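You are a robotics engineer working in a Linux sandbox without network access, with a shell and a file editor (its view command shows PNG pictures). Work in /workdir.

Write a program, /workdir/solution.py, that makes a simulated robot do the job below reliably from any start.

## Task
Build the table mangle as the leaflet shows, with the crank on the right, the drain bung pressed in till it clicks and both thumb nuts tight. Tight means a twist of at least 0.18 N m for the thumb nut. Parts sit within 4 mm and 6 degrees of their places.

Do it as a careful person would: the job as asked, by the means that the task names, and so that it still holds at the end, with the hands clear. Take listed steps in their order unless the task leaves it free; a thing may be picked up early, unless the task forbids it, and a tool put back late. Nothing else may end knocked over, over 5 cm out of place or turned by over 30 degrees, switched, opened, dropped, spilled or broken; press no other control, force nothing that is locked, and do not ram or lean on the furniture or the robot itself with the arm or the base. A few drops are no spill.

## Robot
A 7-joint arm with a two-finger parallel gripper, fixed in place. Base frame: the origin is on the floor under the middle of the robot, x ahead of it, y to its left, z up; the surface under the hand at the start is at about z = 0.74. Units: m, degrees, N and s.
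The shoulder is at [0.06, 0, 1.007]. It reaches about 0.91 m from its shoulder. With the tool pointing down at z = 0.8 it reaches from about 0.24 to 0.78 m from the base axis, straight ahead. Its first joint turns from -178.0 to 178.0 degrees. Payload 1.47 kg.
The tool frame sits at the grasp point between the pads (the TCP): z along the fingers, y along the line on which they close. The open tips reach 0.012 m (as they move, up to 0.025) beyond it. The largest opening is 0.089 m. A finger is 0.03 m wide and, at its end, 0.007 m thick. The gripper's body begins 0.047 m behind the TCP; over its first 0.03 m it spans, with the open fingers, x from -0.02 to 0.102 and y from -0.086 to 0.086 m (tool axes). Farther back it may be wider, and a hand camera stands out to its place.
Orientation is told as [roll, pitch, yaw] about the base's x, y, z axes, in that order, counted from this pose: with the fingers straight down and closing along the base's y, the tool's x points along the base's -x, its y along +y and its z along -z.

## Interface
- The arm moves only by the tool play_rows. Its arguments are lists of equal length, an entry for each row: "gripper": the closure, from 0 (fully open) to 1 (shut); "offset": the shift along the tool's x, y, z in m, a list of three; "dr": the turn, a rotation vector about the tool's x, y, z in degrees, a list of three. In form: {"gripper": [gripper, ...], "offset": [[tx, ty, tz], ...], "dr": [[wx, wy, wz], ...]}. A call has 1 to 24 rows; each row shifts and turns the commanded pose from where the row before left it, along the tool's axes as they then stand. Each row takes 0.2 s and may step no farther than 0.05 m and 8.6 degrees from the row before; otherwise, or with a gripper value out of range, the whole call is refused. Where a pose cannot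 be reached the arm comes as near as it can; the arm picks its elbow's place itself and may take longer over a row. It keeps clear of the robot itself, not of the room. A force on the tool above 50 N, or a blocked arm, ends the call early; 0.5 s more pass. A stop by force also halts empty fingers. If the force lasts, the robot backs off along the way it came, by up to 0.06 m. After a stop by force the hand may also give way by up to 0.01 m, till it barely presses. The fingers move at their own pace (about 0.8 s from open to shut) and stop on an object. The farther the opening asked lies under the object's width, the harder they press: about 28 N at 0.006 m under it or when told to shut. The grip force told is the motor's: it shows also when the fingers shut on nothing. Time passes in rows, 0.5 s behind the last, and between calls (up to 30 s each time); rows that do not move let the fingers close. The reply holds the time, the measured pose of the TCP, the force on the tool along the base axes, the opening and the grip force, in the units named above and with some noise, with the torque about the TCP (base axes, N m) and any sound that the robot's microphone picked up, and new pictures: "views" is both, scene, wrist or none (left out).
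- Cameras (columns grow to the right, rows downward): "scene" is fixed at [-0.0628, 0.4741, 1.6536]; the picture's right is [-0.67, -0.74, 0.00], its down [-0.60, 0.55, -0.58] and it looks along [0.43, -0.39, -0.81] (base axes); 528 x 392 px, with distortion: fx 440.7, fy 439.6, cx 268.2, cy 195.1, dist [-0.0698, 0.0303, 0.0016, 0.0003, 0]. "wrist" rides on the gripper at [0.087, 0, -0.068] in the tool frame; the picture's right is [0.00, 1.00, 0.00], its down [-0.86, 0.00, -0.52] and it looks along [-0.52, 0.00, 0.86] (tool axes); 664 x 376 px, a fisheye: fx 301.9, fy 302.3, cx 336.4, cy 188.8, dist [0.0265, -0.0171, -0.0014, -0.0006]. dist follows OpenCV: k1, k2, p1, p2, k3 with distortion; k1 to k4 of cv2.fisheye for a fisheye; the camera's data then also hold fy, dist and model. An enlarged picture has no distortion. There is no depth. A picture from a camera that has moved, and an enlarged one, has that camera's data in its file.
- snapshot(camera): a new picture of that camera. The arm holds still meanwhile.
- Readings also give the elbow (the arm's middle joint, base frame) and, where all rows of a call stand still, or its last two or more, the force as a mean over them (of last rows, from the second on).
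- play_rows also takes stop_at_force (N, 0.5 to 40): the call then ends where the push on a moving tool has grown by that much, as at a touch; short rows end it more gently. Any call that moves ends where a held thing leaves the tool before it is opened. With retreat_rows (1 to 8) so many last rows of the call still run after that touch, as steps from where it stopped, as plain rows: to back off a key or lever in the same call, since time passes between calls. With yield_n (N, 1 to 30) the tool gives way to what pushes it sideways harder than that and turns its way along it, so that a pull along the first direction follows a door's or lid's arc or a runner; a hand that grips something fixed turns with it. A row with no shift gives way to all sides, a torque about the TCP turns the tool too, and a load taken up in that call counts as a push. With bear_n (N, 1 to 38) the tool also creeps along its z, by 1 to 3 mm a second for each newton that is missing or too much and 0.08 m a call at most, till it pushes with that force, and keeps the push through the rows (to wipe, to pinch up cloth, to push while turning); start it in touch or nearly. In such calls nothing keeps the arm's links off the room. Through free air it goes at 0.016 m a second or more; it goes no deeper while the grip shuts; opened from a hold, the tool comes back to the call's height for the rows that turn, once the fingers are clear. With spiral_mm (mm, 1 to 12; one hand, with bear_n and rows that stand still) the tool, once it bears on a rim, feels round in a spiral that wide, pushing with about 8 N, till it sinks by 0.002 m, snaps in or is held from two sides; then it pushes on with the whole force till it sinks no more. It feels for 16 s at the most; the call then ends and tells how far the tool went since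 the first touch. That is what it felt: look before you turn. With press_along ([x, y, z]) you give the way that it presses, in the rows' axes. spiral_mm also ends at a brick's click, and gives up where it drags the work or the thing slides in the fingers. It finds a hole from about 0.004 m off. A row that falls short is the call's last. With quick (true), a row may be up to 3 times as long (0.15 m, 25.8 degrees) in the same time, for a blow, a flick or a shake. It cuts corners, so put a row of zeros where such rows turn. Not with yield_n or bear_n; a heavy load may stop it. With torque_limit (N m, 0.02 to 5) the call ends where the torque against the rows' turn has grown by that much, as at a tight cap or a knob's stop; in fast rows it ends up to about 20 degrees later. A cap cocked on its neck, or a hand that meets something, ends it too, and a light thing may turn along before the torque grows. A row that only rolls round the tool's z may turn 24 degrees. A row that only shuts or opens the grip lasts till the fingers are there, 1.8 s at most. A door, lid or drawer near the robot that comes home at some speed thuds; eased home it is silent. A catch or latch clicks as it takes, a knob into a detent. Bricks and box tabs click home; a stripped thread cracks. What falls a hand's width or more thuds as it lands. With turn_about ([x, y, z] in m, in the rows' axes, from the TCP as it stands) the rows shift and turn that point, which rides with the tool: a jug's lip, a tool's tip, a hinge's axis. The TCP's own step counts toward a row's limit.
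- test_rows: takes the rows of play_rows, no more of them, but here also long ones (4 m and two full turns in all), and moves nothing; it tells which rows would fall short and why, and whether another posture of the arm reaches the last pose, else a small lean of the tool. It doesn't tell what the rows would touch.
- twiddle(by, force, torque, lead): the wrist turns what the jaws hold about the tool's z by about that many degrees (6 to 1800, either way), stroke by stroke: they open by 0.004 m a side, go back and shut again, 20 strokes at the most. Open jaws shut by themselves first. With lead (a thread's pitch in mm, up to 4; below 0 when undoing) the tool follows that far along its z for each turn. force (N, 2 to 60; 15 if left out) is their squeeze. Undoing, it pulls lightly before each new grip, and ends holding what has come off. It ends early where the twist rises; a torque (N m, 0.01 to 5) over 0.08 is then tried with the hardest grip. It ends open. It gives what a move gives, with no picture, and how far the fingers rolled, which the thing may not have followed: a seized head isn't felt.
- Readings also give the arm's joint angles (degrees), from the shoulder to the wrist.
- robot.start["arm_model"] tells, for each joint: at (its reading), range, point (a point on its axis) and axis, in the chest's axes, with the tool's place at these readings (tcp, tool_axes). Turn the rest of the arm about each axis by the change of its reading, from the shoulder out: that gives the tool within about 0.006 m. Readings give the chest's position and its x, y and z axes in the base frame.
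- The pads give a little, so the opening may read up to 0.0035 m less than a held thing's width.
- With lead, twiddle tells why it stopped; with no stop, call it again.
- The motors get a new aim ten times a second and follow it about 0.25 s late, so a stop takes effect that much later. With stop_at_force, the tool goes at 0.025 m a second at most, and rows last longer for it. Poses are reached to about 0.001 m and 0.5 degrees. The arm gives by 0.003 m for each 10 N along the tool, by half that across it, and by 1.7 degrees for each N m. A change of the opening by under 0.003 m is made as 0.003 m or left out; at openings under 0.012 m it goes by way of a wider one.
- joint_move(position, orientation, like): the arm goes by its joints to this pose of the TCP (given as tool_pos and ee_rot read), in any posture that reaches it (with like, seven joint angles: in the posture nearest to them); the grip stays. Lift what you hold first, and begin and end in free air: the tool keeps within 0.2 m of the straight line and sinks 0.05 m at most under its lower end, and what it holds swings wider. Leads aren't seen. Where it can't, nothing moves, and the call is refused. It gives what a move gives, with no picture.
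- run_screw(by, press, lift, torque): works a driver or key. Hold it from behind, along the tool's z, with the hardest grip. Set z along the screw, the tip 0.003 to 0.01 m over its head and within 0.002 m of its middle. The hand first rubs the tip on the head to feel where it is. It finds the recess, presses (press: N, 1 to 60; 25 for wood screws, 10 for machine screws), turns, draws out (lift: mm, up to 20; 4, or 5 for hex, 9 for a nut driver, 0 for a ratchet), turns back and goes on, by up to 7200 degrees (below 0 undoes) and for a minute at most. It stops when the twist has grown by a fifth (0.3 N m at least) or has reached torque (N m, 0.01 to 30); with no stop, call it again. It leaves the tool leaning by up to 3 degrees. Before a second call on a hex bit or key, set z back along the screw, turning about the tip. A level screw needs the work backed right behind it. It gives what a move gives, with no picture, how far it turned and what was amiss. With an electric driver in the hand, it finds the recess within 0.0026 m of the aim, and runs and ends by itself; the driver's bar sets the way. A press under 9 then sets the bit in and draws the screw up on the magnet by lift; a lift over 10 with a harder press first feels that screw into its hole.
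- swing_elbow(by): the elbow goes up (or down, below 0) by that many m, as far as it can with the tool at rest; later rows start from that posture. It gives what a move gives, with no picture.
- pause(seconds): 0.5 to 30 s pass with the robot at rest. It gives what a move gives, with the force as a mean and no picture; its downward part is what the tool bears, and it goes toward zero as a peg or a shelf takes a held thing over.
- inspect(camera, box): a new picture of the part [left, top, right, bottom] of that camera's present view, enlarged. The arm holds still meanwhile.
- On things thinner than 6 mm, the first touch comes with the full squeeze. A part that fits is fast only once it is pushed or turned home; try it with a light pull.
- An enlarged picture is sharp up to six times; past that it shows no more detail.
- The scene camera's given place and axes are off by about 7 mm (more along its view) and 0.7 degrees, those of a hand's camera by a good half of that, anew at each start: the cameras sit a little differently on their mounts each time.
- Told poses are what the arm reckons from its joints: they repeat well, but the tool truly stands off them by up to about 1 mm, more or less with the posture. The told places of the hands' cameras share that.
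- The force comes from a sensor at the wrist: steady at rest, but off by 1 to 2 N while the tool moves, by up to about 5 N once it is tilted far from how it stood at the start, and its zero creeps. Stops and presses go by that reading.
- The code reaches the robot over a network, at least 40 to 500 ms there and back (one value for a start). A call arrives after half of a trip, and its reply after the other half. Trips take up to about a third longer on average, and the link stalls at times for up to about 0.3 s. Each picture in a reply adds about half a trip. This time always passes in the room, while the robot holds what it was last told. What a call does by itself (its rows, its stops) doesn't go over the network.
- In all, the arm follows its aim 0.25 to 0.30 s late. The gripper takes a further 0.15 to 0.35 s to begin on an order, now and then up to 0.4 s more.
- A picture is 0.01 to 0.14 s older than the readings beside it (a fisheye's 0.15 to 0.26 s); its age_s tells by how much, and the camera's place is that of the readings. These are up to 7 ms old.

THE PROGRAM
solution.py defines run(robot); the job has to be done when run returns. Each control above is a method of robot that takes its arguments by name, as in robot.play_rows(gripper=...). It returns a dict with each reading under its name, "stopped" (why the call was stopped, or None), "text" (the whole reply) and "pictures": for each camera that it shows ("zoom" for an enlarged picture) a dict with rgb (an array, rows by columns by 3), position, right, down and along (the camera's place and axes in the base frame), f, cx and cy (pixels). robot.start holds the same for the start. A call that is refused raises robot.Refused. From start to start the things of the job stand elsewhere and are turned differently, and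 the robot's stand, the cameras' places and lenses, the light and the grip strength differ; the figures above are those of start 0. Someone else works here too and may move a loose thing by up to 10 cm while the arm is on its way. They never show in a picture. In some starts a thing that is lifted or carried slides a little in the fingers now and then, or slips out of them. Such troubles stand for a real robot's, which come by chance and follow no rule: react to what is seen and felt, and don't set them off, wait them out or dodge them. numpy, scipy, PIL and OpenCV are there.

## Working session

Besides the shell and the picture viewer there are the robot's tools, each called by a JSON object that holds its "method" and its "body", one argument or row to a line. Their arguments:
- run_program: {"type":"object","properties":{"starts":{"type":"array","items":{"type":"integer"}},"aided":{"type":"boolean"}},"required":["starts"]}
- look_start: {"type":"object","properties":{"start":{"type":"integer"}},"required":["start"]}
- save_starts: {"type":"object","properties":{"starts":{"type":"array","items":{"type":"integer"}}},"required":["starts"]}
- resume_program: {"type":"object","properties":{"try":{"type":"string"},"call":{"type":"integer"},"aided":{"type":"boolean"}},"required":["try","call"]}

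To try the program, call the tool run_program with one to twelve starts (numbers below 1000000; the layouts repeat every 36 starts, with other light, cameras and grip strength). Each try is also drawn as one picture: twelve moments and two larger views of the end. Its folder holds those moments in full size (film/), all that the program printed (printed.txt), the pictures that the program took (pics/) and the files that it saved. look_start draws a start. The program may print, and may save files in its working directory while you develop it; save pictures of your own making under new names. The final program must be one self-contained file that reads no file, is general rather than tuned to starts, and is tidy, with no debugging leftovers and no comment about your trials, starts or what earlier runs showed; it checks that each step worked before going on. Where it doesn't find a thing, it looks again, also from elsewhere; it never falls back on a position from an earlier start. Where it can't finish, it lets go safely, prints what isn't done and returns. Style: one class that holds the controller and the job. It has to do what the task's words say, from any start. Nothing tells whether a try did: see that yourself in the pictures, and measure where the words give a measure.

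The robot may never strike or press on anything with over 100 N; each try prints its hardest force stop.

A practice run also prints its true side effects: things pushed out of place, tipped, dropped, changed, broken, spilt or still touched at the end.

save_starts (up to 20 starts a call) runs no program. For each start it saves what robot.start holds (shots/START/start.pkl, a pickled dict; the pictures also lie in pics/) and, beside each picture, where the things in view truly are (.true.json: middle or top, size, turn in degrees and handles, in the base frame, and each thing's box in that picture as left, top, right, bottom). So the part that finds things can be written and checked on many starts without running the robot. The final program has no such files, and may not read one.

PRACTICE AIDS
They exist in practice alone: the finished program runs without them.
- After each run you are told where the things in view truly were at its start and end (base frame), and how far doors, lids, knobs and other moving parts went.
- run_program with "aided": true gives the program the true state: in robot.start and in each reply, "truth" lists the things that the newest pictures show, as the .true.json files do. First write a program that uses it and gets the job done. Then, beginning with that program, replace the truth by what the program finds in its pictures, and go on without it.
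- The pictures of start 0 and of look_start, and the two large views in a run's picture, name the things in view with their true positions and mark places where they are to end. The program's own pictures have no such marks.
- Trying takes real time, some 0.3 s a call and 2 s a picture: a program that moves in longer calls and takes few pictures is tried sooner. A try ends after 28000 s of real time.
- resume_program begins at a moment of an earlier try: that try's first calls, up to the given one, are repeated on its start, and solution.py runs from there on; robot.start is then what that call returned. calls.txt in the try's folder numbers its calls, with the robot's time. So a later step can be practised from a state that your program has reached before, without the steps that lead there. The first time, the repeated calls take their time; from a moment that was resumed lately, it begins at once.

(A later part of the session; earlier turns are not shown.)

```bash
cd /workdir/runs/007_start0; head -20 printed.txt; ls | tr '\n' ' '; python3 -c "
import cv2,numpy as np,glob
L=lambda i:cv2.resize(cv2.imread(f'v{i:02d}.png')[::-1,::-1],(500,500))
cv2.imwrite('/tmp/a.png',np.vstack([np.hstack([L(12+i*4+j) for j in range(4)]) for i in range(3)]))
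L=lambda i:cv2.resize(cv2.imread(f'v{i:02d}.png')[::-1,::-1],(664,664))
cv2.imwrite('/tmp/b.png',np.vstack([np.hstack([L(6+i*3+j) for j in range(3)]) for i in range(2)]))
cv2.imwrite('/tmp/c.png',np.vstack([np.hstack([L(24+i*3+j) for j in range(3)]) for i in range(2)]))
"
```

```text
frame [0.4523, 0.0303, 1.0769] [0.1, 31.1, 0.3] [123.8, -32.6, -97.5, 83.8, -18.3, 119.3, -152.2] [0.1942, -0.1069, 1.2502]
frame [0.3147, 0.0303, 1.0598] [-0.2, 0.0, -0.1] [66.1, -59.2, -33.4, 136.0, -28.7, 97.6, -136.6] [-0.0061, -0.2208, 1.1949]
frame [0.3646, 0.1166, 1.0591] [0.1, 0.0, -59.9] [57.8, -34.8, -27.2, 129.1, -15.3, 82.8, -83.2] [0.0118, -0.122, 1.274]
frame [0.424, 0.0854, 1.0731] [0.0, 10.1, -99.9] [49.8, -29.1, -33.1, 123.6, -6.8, 76.5, -59.3] [0.0149, -0.0979, 1.2838]
frame [0.3644, -0.0554, 1.0592] [-0.2, -0.2, 59.9] [110.9, -96.9, -32.9, 122.2, -57.8, 140.0, -175.2] [0.192, -0.2659, 1.0161]
frame [0.5005, 0.0803, 1.0594] [0.3, 0.3, -150.1] [103.1, -37.7, -69.6, 106.6, -35.3, 88.5, 9.3] [0.1449, -0.1491, 1.2499]
post [0.4341, 0.1358, 1.0219] [0.2, 20.0, 0.1] [131.5, -71.8, -65.3, 100.6, -46.4, 118.1, -111.7] [0.2761, -0.172, 1.1199]
post [0.4148, 0.1524, 1.0224] [0.0, 0.0, -90.0] [109.1, -53.3, -59.3, 122.2, -43.6, 91.7, -27.5] [0.1741, -0.1918, 1.204]
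post [0.4061, 0.1217, 1.0218] [-0.2, -0.3, 59.8] [124.5, -83.6, -50.6, 122.4, -60.9, 118.0, -163.2] [0.256, -0.2141, 1.0728]
post [0.4333, -0.0747, 1.0219] [0.0, 19.9, -0.1] [107.0, -75.9, -60.7, 101.7, -52.9, 129.6, -134.4] [0.185, -0.2521, 1.1029]
post [0.4134, -0.0575, 1.0221] [0.1, 0.0, -90.1] [80.8, -66.5, -54.6, 125.8, -49.8, 101.4, -51.6] [0.061, -0.2602, 1.152]
post [0.4053, -0.0881, 1.0218] [-0.2, -0.1, 56.7] [125.3, -111.0, -24.6, 119.7, -74.7, 156.1, -175.3] [0.2458, -0.224, 0.9469]
small [0.4601, -0.1516, 0.9578] [-0.3, 30.8, -3.5] [120.6, -97.1, -51.6, 85.9, -75.6, 153.7, -135.6] [0.245, -0.233, 1.0029]
small [0.3066, -0.1425, 0.9253] [0.0, -15.1, -3.1] [53.8, -115.7, -51.5, 158.2, -72.6, 114.9, -149.7] [-0.071, -0.2488, 0.9099]
small [0.4654, -0.2292, 0.8777] [-0.2, 30.8, -3.6] [104.1, -72.5, -89.3, 88.1, -63.2, 120.8, -161.4] [0.179, -0.2578, 1.096]
small [0.3699, -0.2237, 0.8699] [-0.1, -15.2, -3.1] [47.5, -97.8, -72.9, 147.2, -84.5, 91.3, -162.5] [-0.1001, -0.2499, 0.9829]
small [0.4238, -0.2938, 0.8807] [0.1, 30.8, -3.4] [95.2, -71.8, -88.7, 90.0, -66.3, 121.6, -169.4] [0.1381, -0.2721, 1.1002]
small [0.3289, -0.2887, 0.8729] [0.1, -15.1, -3.3] [38.7, -97.3, -73.0, 143.0, -82.0, 90.9, -175.0] [-0.1368, -0.2221, 0.9849]
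small [0.501, -0.3248, 0.8757] [0.1, 18.7, -3.4] [106.7, -95.7, -62.9, 79.0, -99.3, 133.9, -173.4] [0.189, -0.268, 1.002]
small [0.4094, -0.3192, 0.8474] [0.1, -27.1, -3.7] [44.9, -97.3, -83.6, 136.6, -92.6, 72.6, -175.2] [-0.11, -0.2429, 0.976]
calls.txt film film.png pics printed.txt solution.py v00.png v01.png v02.png v03.png v04.png v05.png v06.png v07.png v08.png v09.png v10.png v11.png v12.png v13.png v14.png v15.png v16.png v17.png v18.png v19.png v20.png v21.png v22.png v23.png v24.png v25.png v26.png v27.png v28.png v29.png views.json 
```

View /tmp/a.png

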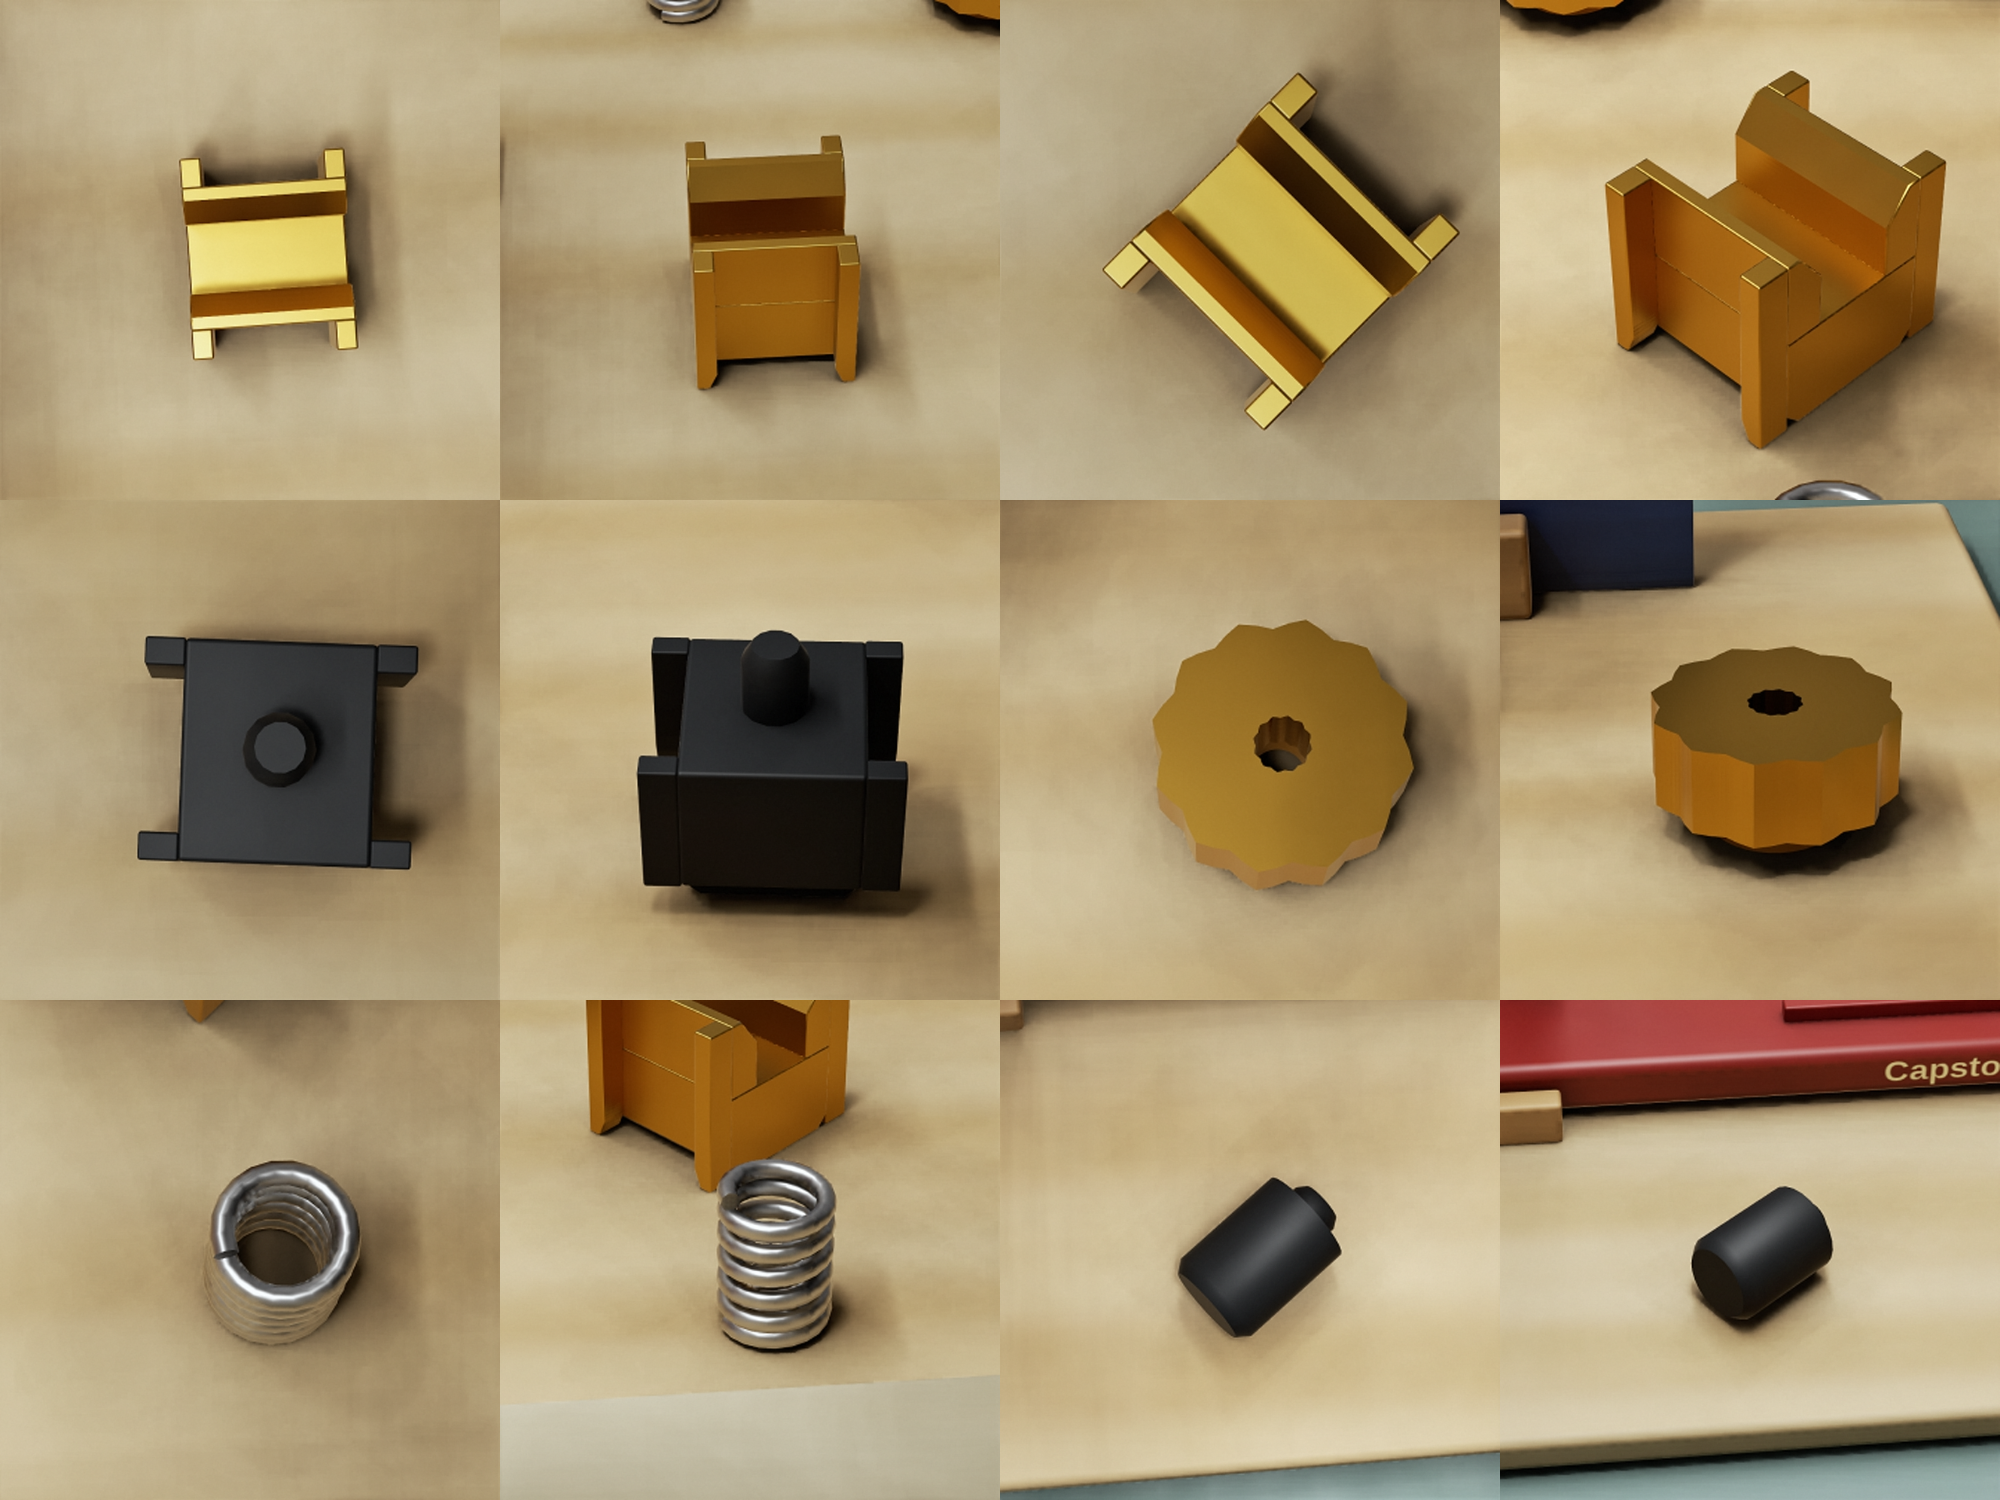

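View /tmp/b.png

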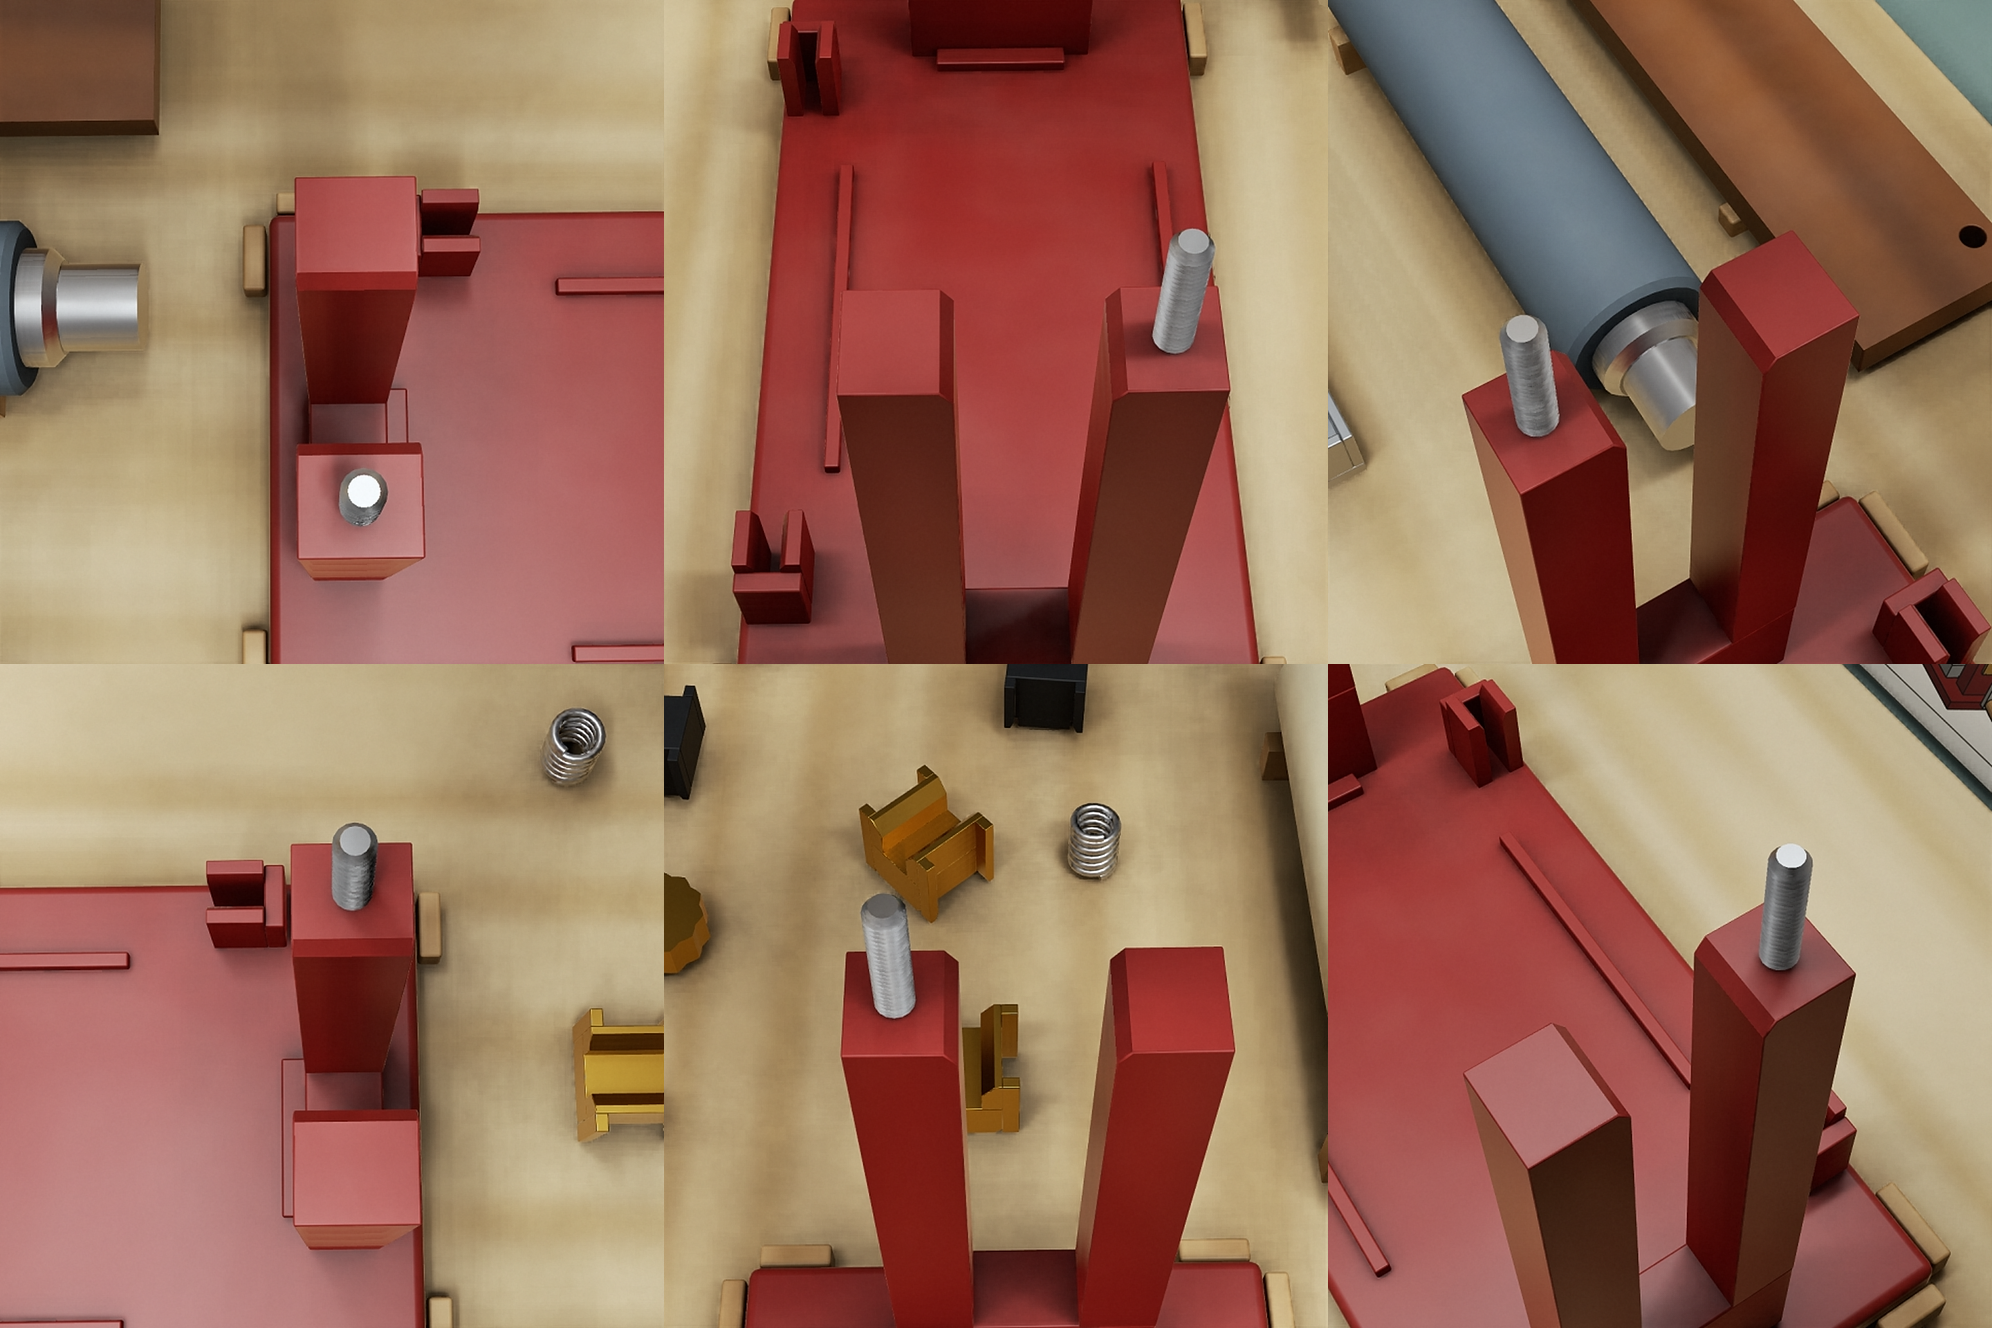

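View /tmp/c.png

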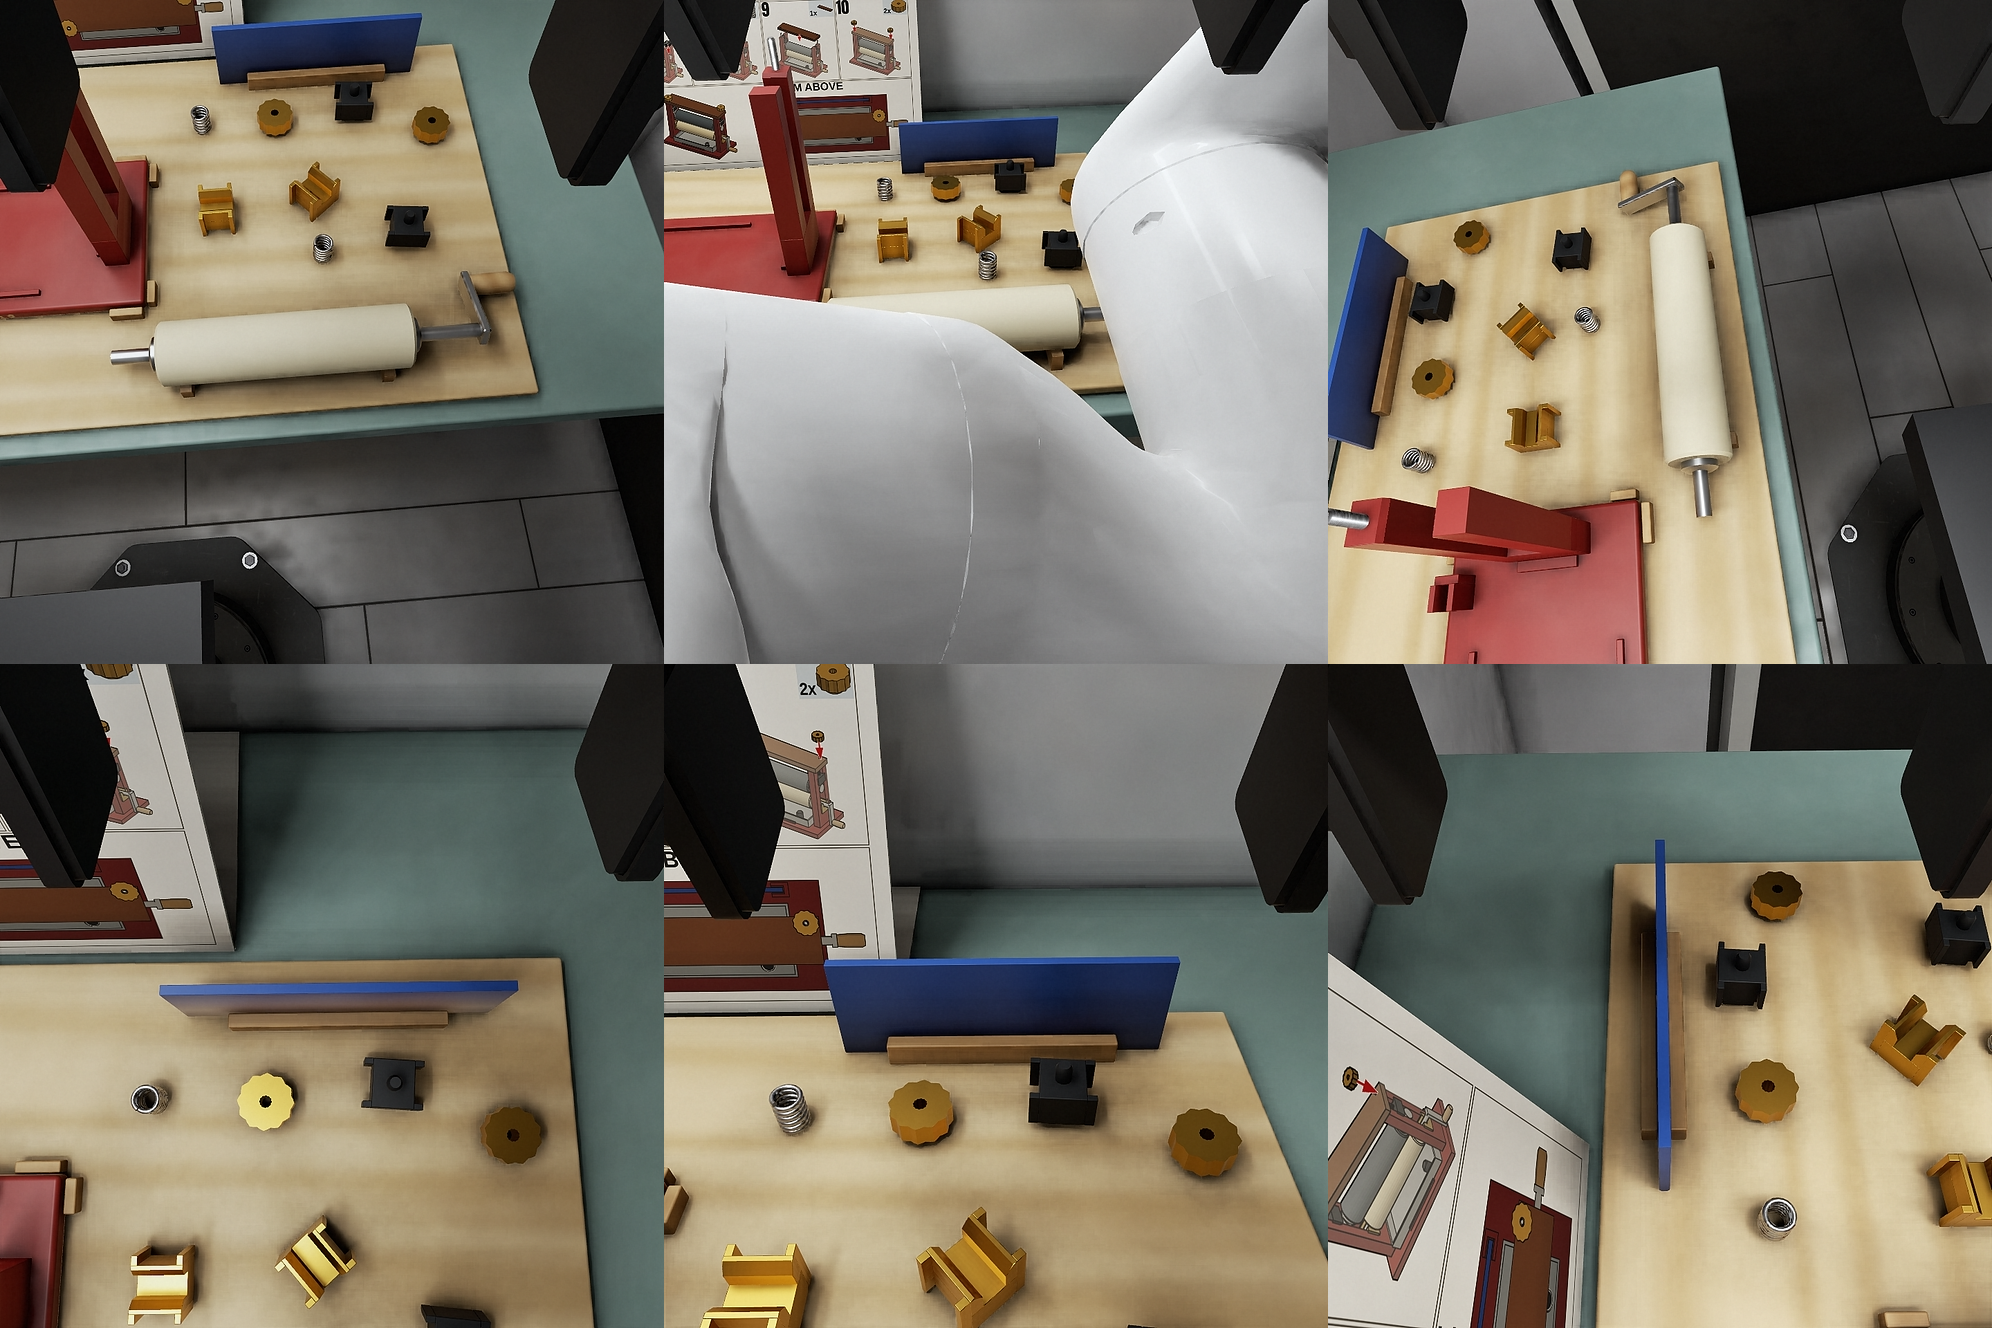

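```bash
cd /workdir
cat > dev/ba.py <<'E'
import sys,json,cv2,numpy as np
from scipy.optimize import least_squares
from scipy.spatial.transform import Rotation as Rot
d='/workdir/runs/007_start0/'
V=json.load(open(d+'views.json'))
sift=cv2.SIFT_create(contrastThreshold=0.02)
F=[sift.detectAndCompute(cv2.imread(d+f'v{i:02d}.png',0),None) for i in range(len(V))]
def pose(c,x):
    R=np.array([c['right'],c['down'],c['along']]).T
    U,_,W=np.linalg.svd(R);R=U@W
    return np.array(c['position'])+R@x[:3], R@Rot.from_rotvec(x[3:]).as_matrix()
def rays(c,x,uv):
    p,R=pose(c,x); v=np.c_[(uv[:,0]-c['cx'])/c['f'],(uv[:,1]-c['cy'])/c['f'],np.ones(len(uv))]@R.T
    return p,v/np.linalg.norm(v,axis=1)[:,None]
M=[]
bf=cv2.BFMatcher()
def gap(i,j,a,b,x):
    p,u=rays(V[i]['cam'],x,a);q,w=rays(V[j]['cam'],x,b)
    n=np.cross(u,w);s=np.linalg.norm(n,axis=1);return (n@(q-p))/s,s,np.einsum('ij,ij->i',np.cross(q-p,w),n)/s**2
for i in range(len(V)):
    for j in range(i):
        if F[i][1] is None or F[j][1] is None: continue
        m=[a for a,b in (k for k in bf.knnMatch(F[i][1],F[j][1],k=2) if len(k)==2) if a.distance<0.7*b.distance]
        if len(m)<5: continue
        a=np.array([F[i][0][k.queryIdx].pt for k in m]);b=np.array([F[j][0][k.trainIdx].pt for k in m])
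        g,s,t=gap(i,j,a,b,np.zeros(6)); ok=(abs(g)<0.012)&(s>0.1)&(t>0.14)&(t<0.6)
        if ok.sum()>=3: M.append((i,j,a[ok],b[ok]))
print(len(M),sum(len(m[2]) for m in M))
f=lambda x:np.concatenate([gap(*m,x)[0] for m in M])*1000
x=np.zeros(6)
for sc in (2,0.5,0.3):
    r=least_squares(f,x,loss='cauchy',f_scale=sc,x_scale=0.001);x=r.x
    print(x[:3]*1000,np.degrees(x[3:]),np.median(abs(f(x))))
np.save('/workdir/dev/cal0.npy',x)
E
python3 dev/ba.py
```

```text
60 473
[ 2.30457554 -0.7470149   0.58355095] [-0.54200812 -0.06363182  0.71397125] 0.6275528035487674
[ 2.62804856 -0.70359077  0.47647585] [-0.52638828 -0.08632107  0.68129024] 0.6064525815977768
[ 2.60076552 -0.78616681  0.60121135] [-0.52906512 -0.08068584  0.68089018] 0.6259825921758756
```

```bash
cd /workdir; cat > dev/eng.py <<'E'
from types import SimpleNamespace as Record
import cv2, numpy as np
from scipy.spatial import ConvexHull
from scipy.spatial.transform import Rotation
MM=0.001
def pose(position=(0,0,0),rotation=None):
    T=np.eye(4);T[:3,3]=position
    if rotation is not None: T[:3,:3]=rotation
    return T
def turn(axis,degrees): return Rotation.from_euler(axis,degrees,degrees=True).as_matrix()
def apply(T,points): return np.asarray(points)@T[:3,:3].T+T[:3,3]
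def box(x,y,z): return np.array([(a,b,c) for a in x for b in y for c in z],float)
def lathe(profile,axis=2,at=(0,0,0),sides=36):
    a=np.arange(sides)*2*np.pi/sides
    pts=np.array([(r*np.cos(t),r*np.sin(t),h) for h,r in profile for t in a])
    return np.roll(pts,axis-2,axis=1)+at
def shape(*solids,spacing=2.0):
    hulls=[ConvexHull(s*MM) for s in solids]
    planes=[np.unique(h.equations.round(7),axis=0) for h in hulls]
    P,T,A,B,L=[],[],[],[],[]
    for h in hulls:
        for i,near in enumerate(h.neighbors):
            for k,j in enumerate(near):
                a,b=h.equations[i,:3],h.equations[j,:3]
                if j<i or a@b>0.9999: continue
                p,q=h.points[np.delete(h.simplices[i],k)]
                length=np.linalg.norm(q-p);n=max(1,round(length/(spacing*MM)))
                for t in (np.arange(n)+0.5)/n:
                    P.append(p+t*(q-p));T.append((q-p)/length);A.append(a);B.append(b);L.append(length/n)
    P,T,A,B,L=map(np.array,(P,T,A,B,L))
    a=(np.arange(16)+0.5)*np.pi/8
    ring=P[:,None]+0.15*MM*(np.cos(a)[:,None]*A[:,None]+np.sin(a)[:,None]*np.cross(T,A)[:,None])
    inside=np.zeros(ring.shape[:2],bool)
    for pl in planes: inside|=(ring@pl[:,:3].T+pl[:,3]).max(2)<1e-7
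    sharp=(A*B).sum(1)<0.93
    count=inside.sum(1)
    keep=np.where(sharp,(count!=8)&(count<15),count<=8)
    return Record(planes=planes,corners=[h.points[h.vertices] for h in hulls],points=P[keep],tangents=T[keep],left=A[keep],right=B[keep],sharp=sharp[keep],lengths=L[keep])
def hidden(shape,eye,points):
    ray=eye-points; dist=np.linalg.norm(ray,axis=1,keepdims=True); ray=ray/dist
    out=np.zeros(len(points),bool)
    for pl in shape.planes:
        depth=points@pl[:,:3].T+pl[:,3]+0.05*MM; rate=ray@pl[:,:3].T
        t=-depth/np.where(abs(rate)<1e-9,1e-9,rate)
        enter=np.where(rate<-1e-9,t,0).max(1); leave=np.where(rate>=-1e-9,t,dist).min(1)
        out|=leave-np.maximum(enter,0)>0.3*MM
    return out
def visible(shape,eye):
    ray=eye-shape.points
    a=(ray*shape.left).sum(1)>0;b=(ray*shape.right).sum(1)>0
    idx=np.flatnonzero(np.where(shape.sharp,a|b,a^b))
    idx=idx[~hidden(shape,eye,shape.points[idx])]
    return idx,(a^b)[idx]
def view(c,rgb):
    U,_,W=np.linalg.svd(np.array([c['right'],c['down'],c['along']]).T)
    return Record(pose=pose(c['position'],U@W),f=np.array([c['f'],c.get('fy',c['f'])]),c=np.array([c['cx'],c['cy']]),model=c.get('model'),dist=c.get('dist'),rgb=rgb,tone=cv2.GaussianBlur(np.log(rgb.astype(np.float32)+25),(0,0),0.8))
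def project(v,P):
    X,Y,Z=np.moveaxis(P,-1,0)
    if v.model=='fisheye':
        r=np.hypot(X,Y)+1e-12;t=np.arctan2(r,Z);k=v.dist;s=t*(1+k[0]*t**2+k[1]*t**4+k[2]*t**6+k[3]*t**8)/r
        x,y=X*s,Y*s
    else:
        Z=np.maximum(Z,1e-3);x,y=X/Z,Y/Z
        if v.model=='radial':
            k1,k2,p1,p2,k3=v.dist;r2=np.minimum(x*x+y*y,1.5);m=1+k1*r2+k2*r2**2+k3*r2**3
            x,y=x*m+2*p1*x*y+p2*(r2+2*x*x),y*m+p1*(r2+2*y*y)+2*p2*x*y
    return np.stack([x,y],-1)*v.f+v.c
def nudge(x): return pose(x[:3],Rotation.from_rotvec(x[3:6]).as_matrix())
def sample(image,uv):
    uv=uv.astype(np.float32)
    return cv2.remap(image,uv[...,0],uv[...,1],cv2.INTER_LINEAR,borderMode=cv2.BORDER_REPLICATE)
def profiles(v,uv,normal,reach):
    s=np.arange(-reach-1,reach+2)[None,:,None]
    along=normal[:,None,::-1]*[1,-1]
    line=uv[:,None]+s*normal[:,None]
    tone=sum(sample(v.tone,line+k*along) for k in (-1.5,0,1.5))/3
    return np.linalg.norm(tone[:,2:]-tone[:,:-2],axis=2)
E
cat > dev/tools.py <<'E'
import json,sys
sys.path.insert(0,'/workdir/dev')
from eng import *
from scipy.optimize import least_squares
def load(d):
    V=json.load(open(d+'/views.json'))
    return [view(v['cam'],cv2.imread(f'{d}/v{i:02d}.png')[...,::-1].copy()) for i,v in enumerate(V)]
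def loadpic(p):
    return view(json.load(open(p+'.json')),cv2.imread(p+'.png')[...,::-1].copy())
def draw(v,cam,items,scale=1):
    im=cv2.resize(v.rgb[...,::-1],None,fx=scale,fy=scale,interpolation=cv2.INTER_CUBIC)
    for sh,T in items:
        M=np.linalg.inv(cam)@T; idx,_=visible(sh,np.linalg.inv(M)[:3,3])
        for u in project(v,apply(M,sh.points[idx])):
            if abs(u).max()<3000: cv2.circle(im,tuple(int(round(a)) for a in ((u+0.5)*scale-0.5)*16),14,(0,255,0),-1,cv2.LINE_AA,4)
    return im
def sheet(ims,path,cols=3,size=None,flip=True):
    if size: ims=[cv2.resize(i,(size,size),interpolation=cv2.INTER_AREA) for i in ims]
    if flip: ims=[i[::-1,::-1] for i in ims]
    while len(ims)%cols: ims.append(np.zeros_like(ims[0]))
    cv2.imwrite(path,np.vstack([np.hstack(ims[i:i+cols]) for i in range(0,len(ims),cols)]))
def tri(obs):
    "obs: list of (view,cam,uv)"
    A=np.zeros((3,3));b=np.zeros(3);L=[]
    for v,cam,uv in obs:
        d=cam[:3,:3]@np.r_[(np.array(uv)-v.c)/v.f,1];d/=np.linalg.norm(d);M=np.eye(3)-np.outer(d,d);A+=M;b+=M@cam[:3,3];L.append((M,cam[:3,3]))
    P=np.linalg.solve(A,b);return P,max(np.linalg.norm(M@(P-o)) for M,o in L)
def onplane(v,cam,uv,z):
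    d=cam[:3,:3]@np.r_[(np.array(uv)-v.c)/v.f,1];return cam[:3,3]+d*(z-cam[2,3])/d[2]
E
cat > dev/m1.py <<'E'
from tools import *
V=load('/workdir/runs/007_start0');C=nudge(np.load('/workdir/dev/cal0.npy'))
def o(i,x,y):
    k=i-6; return V[i],V[i].pose@C,(663-(x-664*(k%3)),663-(y-664*(k//3)))
def show(n,*ob):
    P,e=tri(ob);print(n,np.round([-(P[1]-0.03)*1e3,(P[0]-0.41)*1e3,(P[2]-0.749)*1e3],1),round(e*1e3,2))
show('stud L',o(6,364,491),o(7,1192,242),o(8,1522,328))
show('stud R',o(9,355,840),o(10,884,907),o(11,1791,856))
show('post LB outer back',o(6,296,178),o(7,838,394),o(8,1790,230))
show('post LB inner back',o(6,415,177),o(7,843,290),o(8,1859,316))
show('post LF outer front',o(6,298,558),o(7,1229,390),o(8,1463,396))
show('post LF chamfer top',o(6,298,455),o(7,1128,391))
show('post LF chamfer low',o(6,299,444),o(7,1113,403))
show('slot floor',o(6,386,404),o(7,965,589))
show('post RF',o(9,420,1225),o(10,1223,947),o(11,1532,1168))
show('socket top',o(6,478,189),o(7,735,511))
show('socket top2',o(6,480,251),o(7,803,510))
show('rib',o(6,557,279),o(7,825,467))
E
cd dev; python3 m1.py
```

```text
stud L [-103.8  -19.6  193. ] 0.67
stud R [106.1  21.  193.1] 0.73
post LB outer back [-112.6   28.5  169.2] 0.5
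post LB inner back [-94.8  28.6 169. ] 0.61
post LF outer front [-112.6  -26.9  168.9] 0.7
post LF chamfer top [-112.3  -12.8  168.1] 0.21
post LF chamfer low [-112.3  -10.9  164.5] 0.27
slot floor [-94.8  12.1  46.6] 0.09
post RF [114.9 -27.2 169.2] 1.21
socket top [-70.4  67.1  36.4] 0.01
socket top2 [-70.6  50.9  37.1] 0.18
rib [-48.3  49.   14.7] 0.14
```

```bash
cd /workdir/dev; cat >> tools.py <<'E'
def match(v,cam,sh,T,reach,others=()):
    M=np.linalg.inv(cam)@T; idx,_=visible(sh,np.linalg.inv(M)[:3,3])
    for s2,T2 in others:
        I=np.linalg.inv(T2); idx=idx[~hidden(s2,apply(I,cam[:3,3]),apply(I@T,sh.points[idx]))]
    uv=project(v,apply(M,sh.points[idx]));t=project(v,apply(M,sh.points[idx]+1e-4*sh.tangents[idx]))-uv
    n=t[:,::-1]*[1,-1];n/=np.linalg.norm(n,axis=1)[:,None]+1e-12
    ok=(uv>reach+3).all(1)&(uv<np.array(v.rgb.shape[1::-1])-reach-3).all(1)
    idx,uv,n=idx[ok],uv[ok],n[ok]
    if not len(idx): return idx,uv,n
    g=profiles(v,uv,n,reach);s=np.arange(-reach,reach+1)
    w=np.minimum(g,0.3+0.1*g)*np.exp(-0.5*(s/(0.6*reach))**2); pk=np.zeros_like(g,bool);pk[:,1:-1]=(g[:,1:-1]>=g[:,2:])&(g[:,1:-1]>g[:,:-2])&(g[:,1:-1]>0.05)
    k=(w*pk).argmax(1);ok=pk.any(1);k=np.clip(k,1,2*reach-1);i=np.arange(len(k))
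    a,b,c=g[i,k-1],g[i,k],g[i,k+1];off=s[k]+0.5*(a-c)/np.minimum(a-2*b+c,-1e-9)
    return idx[ok],(uv+n*off[:,None])[ok],n[ok]
def fitdims(make,par,free,V,cams,T,dofs,reaches,calib=False,perview=0.0,Ts=None):
    """make(par)->list of solids. Fits dims, pose and (optionally) camera. Derivative of edge points by dims is taken from the planes."""
    par=dict(par);cams=[c.copy() for c in cams];C=np.zeros(6);PV=np.zeros((len(V),6))
    for reach in reaches:
        sh=shape(*make(par),spacing=par.get('sp',2.0))
        # sensitivity via nearest-corner interpolation
        base=[s*MM for s in make(par)];sens=[]
        owner=np.array([np.abs((sh.points@pl[:,:3].T+pl[:,3]).max(1))+10*(1-(sh.left@pl[:,:3].T).max(1))+10*(1-(sh.right@pl[:,:3].T).max(1)) for pl in sh.planes]).argmin(0)
        W=[]
        for i,p in enumerate(sh.points):
            b=base[owner[i]];d=b-p;al=d@sh.tangents[i];off=np.linalg.norm(d-al[:,None]*sh.tangents[i],axis=1);on=np.flatnonzero(off<1e-6)
            j,k=on[al[on].argmin()],on[al[on].argmax()];W.append((owner[i],j,k,al[k]/(al[k]-al[j])))
        for f in free:
            q=dict(par);q[f]+=1;D=[s*MM-b for s,b in zip(make(q),base)]
            sens.append([D[o][j]*w+D[o][k]*(1-w) for o,j,k,w in W])
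        sens=np.array(sens).reshape(len(free),len(sh.points),3)
        def cam(i,C,PV): return cams[i]@nudge(C)@nudge(PV[i])
        obs=[match(v,cam(i,C,PV),sh,T,reach) for i,v in enumerate(V)]
        nf=len(free);nd=len(dofs)
        def un(x):
            e=np.zeros(6);e[dofs]=x[nf:nf+nd]*1e-3;k=nf+nd
            c=C+(x[k:k+6]*1e-3 if calib else 0);k+=6*calib
            pv=PV+(np.c_[x[k:].reshape(-1,3),np.zeros((len(V),3))]*1e-3 if perview else 0)
            return x[:nf],T@nudge(e),c,pv
        def res(x):
            d,T2,c,pv=un(x);P=sh.points+np.einsum('k,kij->ij',d,sens)
            r=[((project(v,apply(np.linalg.inv(cam(i,c,pv))@T2,P[idx]))-uv)*n).sum(1) for i,(v,(idx,uv,n)) in enumerate(zip(V,obs))]
            r=np.concatenate(r);sc=max(0.7,reach/5);r=np.sign(r)*sc*np.sqrt(np.log1p((r/sc)**2))
            return np.r_[r,0.3*d,(pv[:,:3].ravel()*1e3*perview if perview else [])]
        r=least_squares(res,np.zeros(nf+nd+6*calib+(3*len(V) if perview else 0)),max_nfev=12)
        d,T,C,PV=un(r.x)
        for f,e in zip(free,d): par[f]+=e
        print(reach,'med',np.median(abs(r.fun)).round(2),len(r.fun))
    print({f:round(float(par[f]),2) for f in free},'pos',(T[:3,3]*1e3).round(1),Rotation.from_matrix(T[:3,:3]).as_euler('xyz',degrees=True).round(2))
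    if calib: print('cal',(C[:3]*1e3).round(2),np.degrees(C[3:]).round(3))
    if perview: print(np.array([cams[i][:3,:3]@PV[i,:3]*1e3 for i in range(len(V))]).round(2))
    return par,T,[cam(i,C,PV) for i in range(len(V))],C
E
cat > m2.py <<'E'
from tools import *
V=load('/workdir/runs/007_start0')[:12];C=nudge(np.load('/workdir/dev/cal0.npy'))
def make(p):
    g=Record(**p);S=[box((-g.bx,g.bx),(g.bf,g.bb),(0,g.bh))]
    for s in (-1,1):
        X=(s*g.pi,s*g.po)
        S.append(box(X,(-g.si,g.si),(g.bh,g.fl)))
        for t in (-1,1):
            S.append(np.array([(x,t*y,z) for x in X for y,z in ((g.si,g.bh),(g.so,g.bh),(g.so,g.top),(g.si+g.cy,g.top),(g.si,g.top-g.cz))]))
        S.append(lathe(((g.top,g.sr),(g.st-g.sc,g.sr),(g.st,g.sr2)),at=(s*g.sx,s*g.sy,0)))
        S.append(box((-g.rx,g.rx),(s*g.ri,s*g.ro),(g.bh,g.rh)))
        S.append(box((s*g.qi,s*g.qo),(-g.qy,g.qy),(g.bh,g.rh)))
        S.append(box((s*g.ki,s*g.km),(g.k0,g.k1),(g.bh,g.kh)))
        S.append(box((s*g.ki,s*g.km),(g.k2,g.k3),(g.bh,g.kh)))
        S.append(box((s*g.km,s*g.ko),(g.k0,g.k3),(g.bh,g.kh)))
    return S
par=dict(bx=125,bf=-60,bb=68,bh=10,pi=96,po=114,si=11,so=28,fl=47,top=169,cy=2,cz=3.5,sr=3,st=194,sc=1,sr2=2,sx=105,sy=20,rx=50,ri=44.5,ro=48,rh=14,qi=89.5,qo=93,qy=20,ki=71.5,km=86,ko=90,k0=50,k1=54,k2=62,k3=66,kh=36,sp=3)
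T=pose((0.4108,0.029,0.749),turn('z',-90))
par,T,cams,c=fitdims(make,par,[],V,[v.pose@C for v in V],T,[0,1,2,5],[10,8,6],calib=True)
C=C@nudge(c)
par,T,cams,c=fitdims(make,par,[k for k in par if k not in('sp','bh')],V,[v.pose@C for v in V],T,[0,1,2,5],[8,6,4,3,3],calib=True,perview=3)
np.save('C0.npy',C@nudge(c))
sh=shape(*make(par))
sheet([draw(V[i],cams[i],[(sh,T)]) for i in (0,1,3,6,7,10)],'/tmp/a.png')
E
time python3 m2.py
```

```text
Traceback (most recent call last):
  File "/workdir/dev/m2.py", line 19, in <module>
    par,T,cams,c=fitdims(make,par,[],V,[v.pose@C for v in V],T,[0,1,2,5],[10,8,6],calib=True)
                 ~~~~~~~^^^^^^^^^^^^^^^^^^^^^^^^^^^^^^^^^^^^^^^^^^^^^^^^^^^^^^^^^^^^^^^^^^^^^
  File "/workdir/dev/tools.py", line 55, in fitdims
    j,k=on[al[on].argmin()],on[al[on].argmax()];W.append((owner[i],j,k,al[k]/(al[k]-al[j])))
           ~~~~~~~~~~~~~^^
ValueError: attempt to get argmin of an empty sequence

real	0m0.790s
user	0m0.847s
sys	0m0.190s
```

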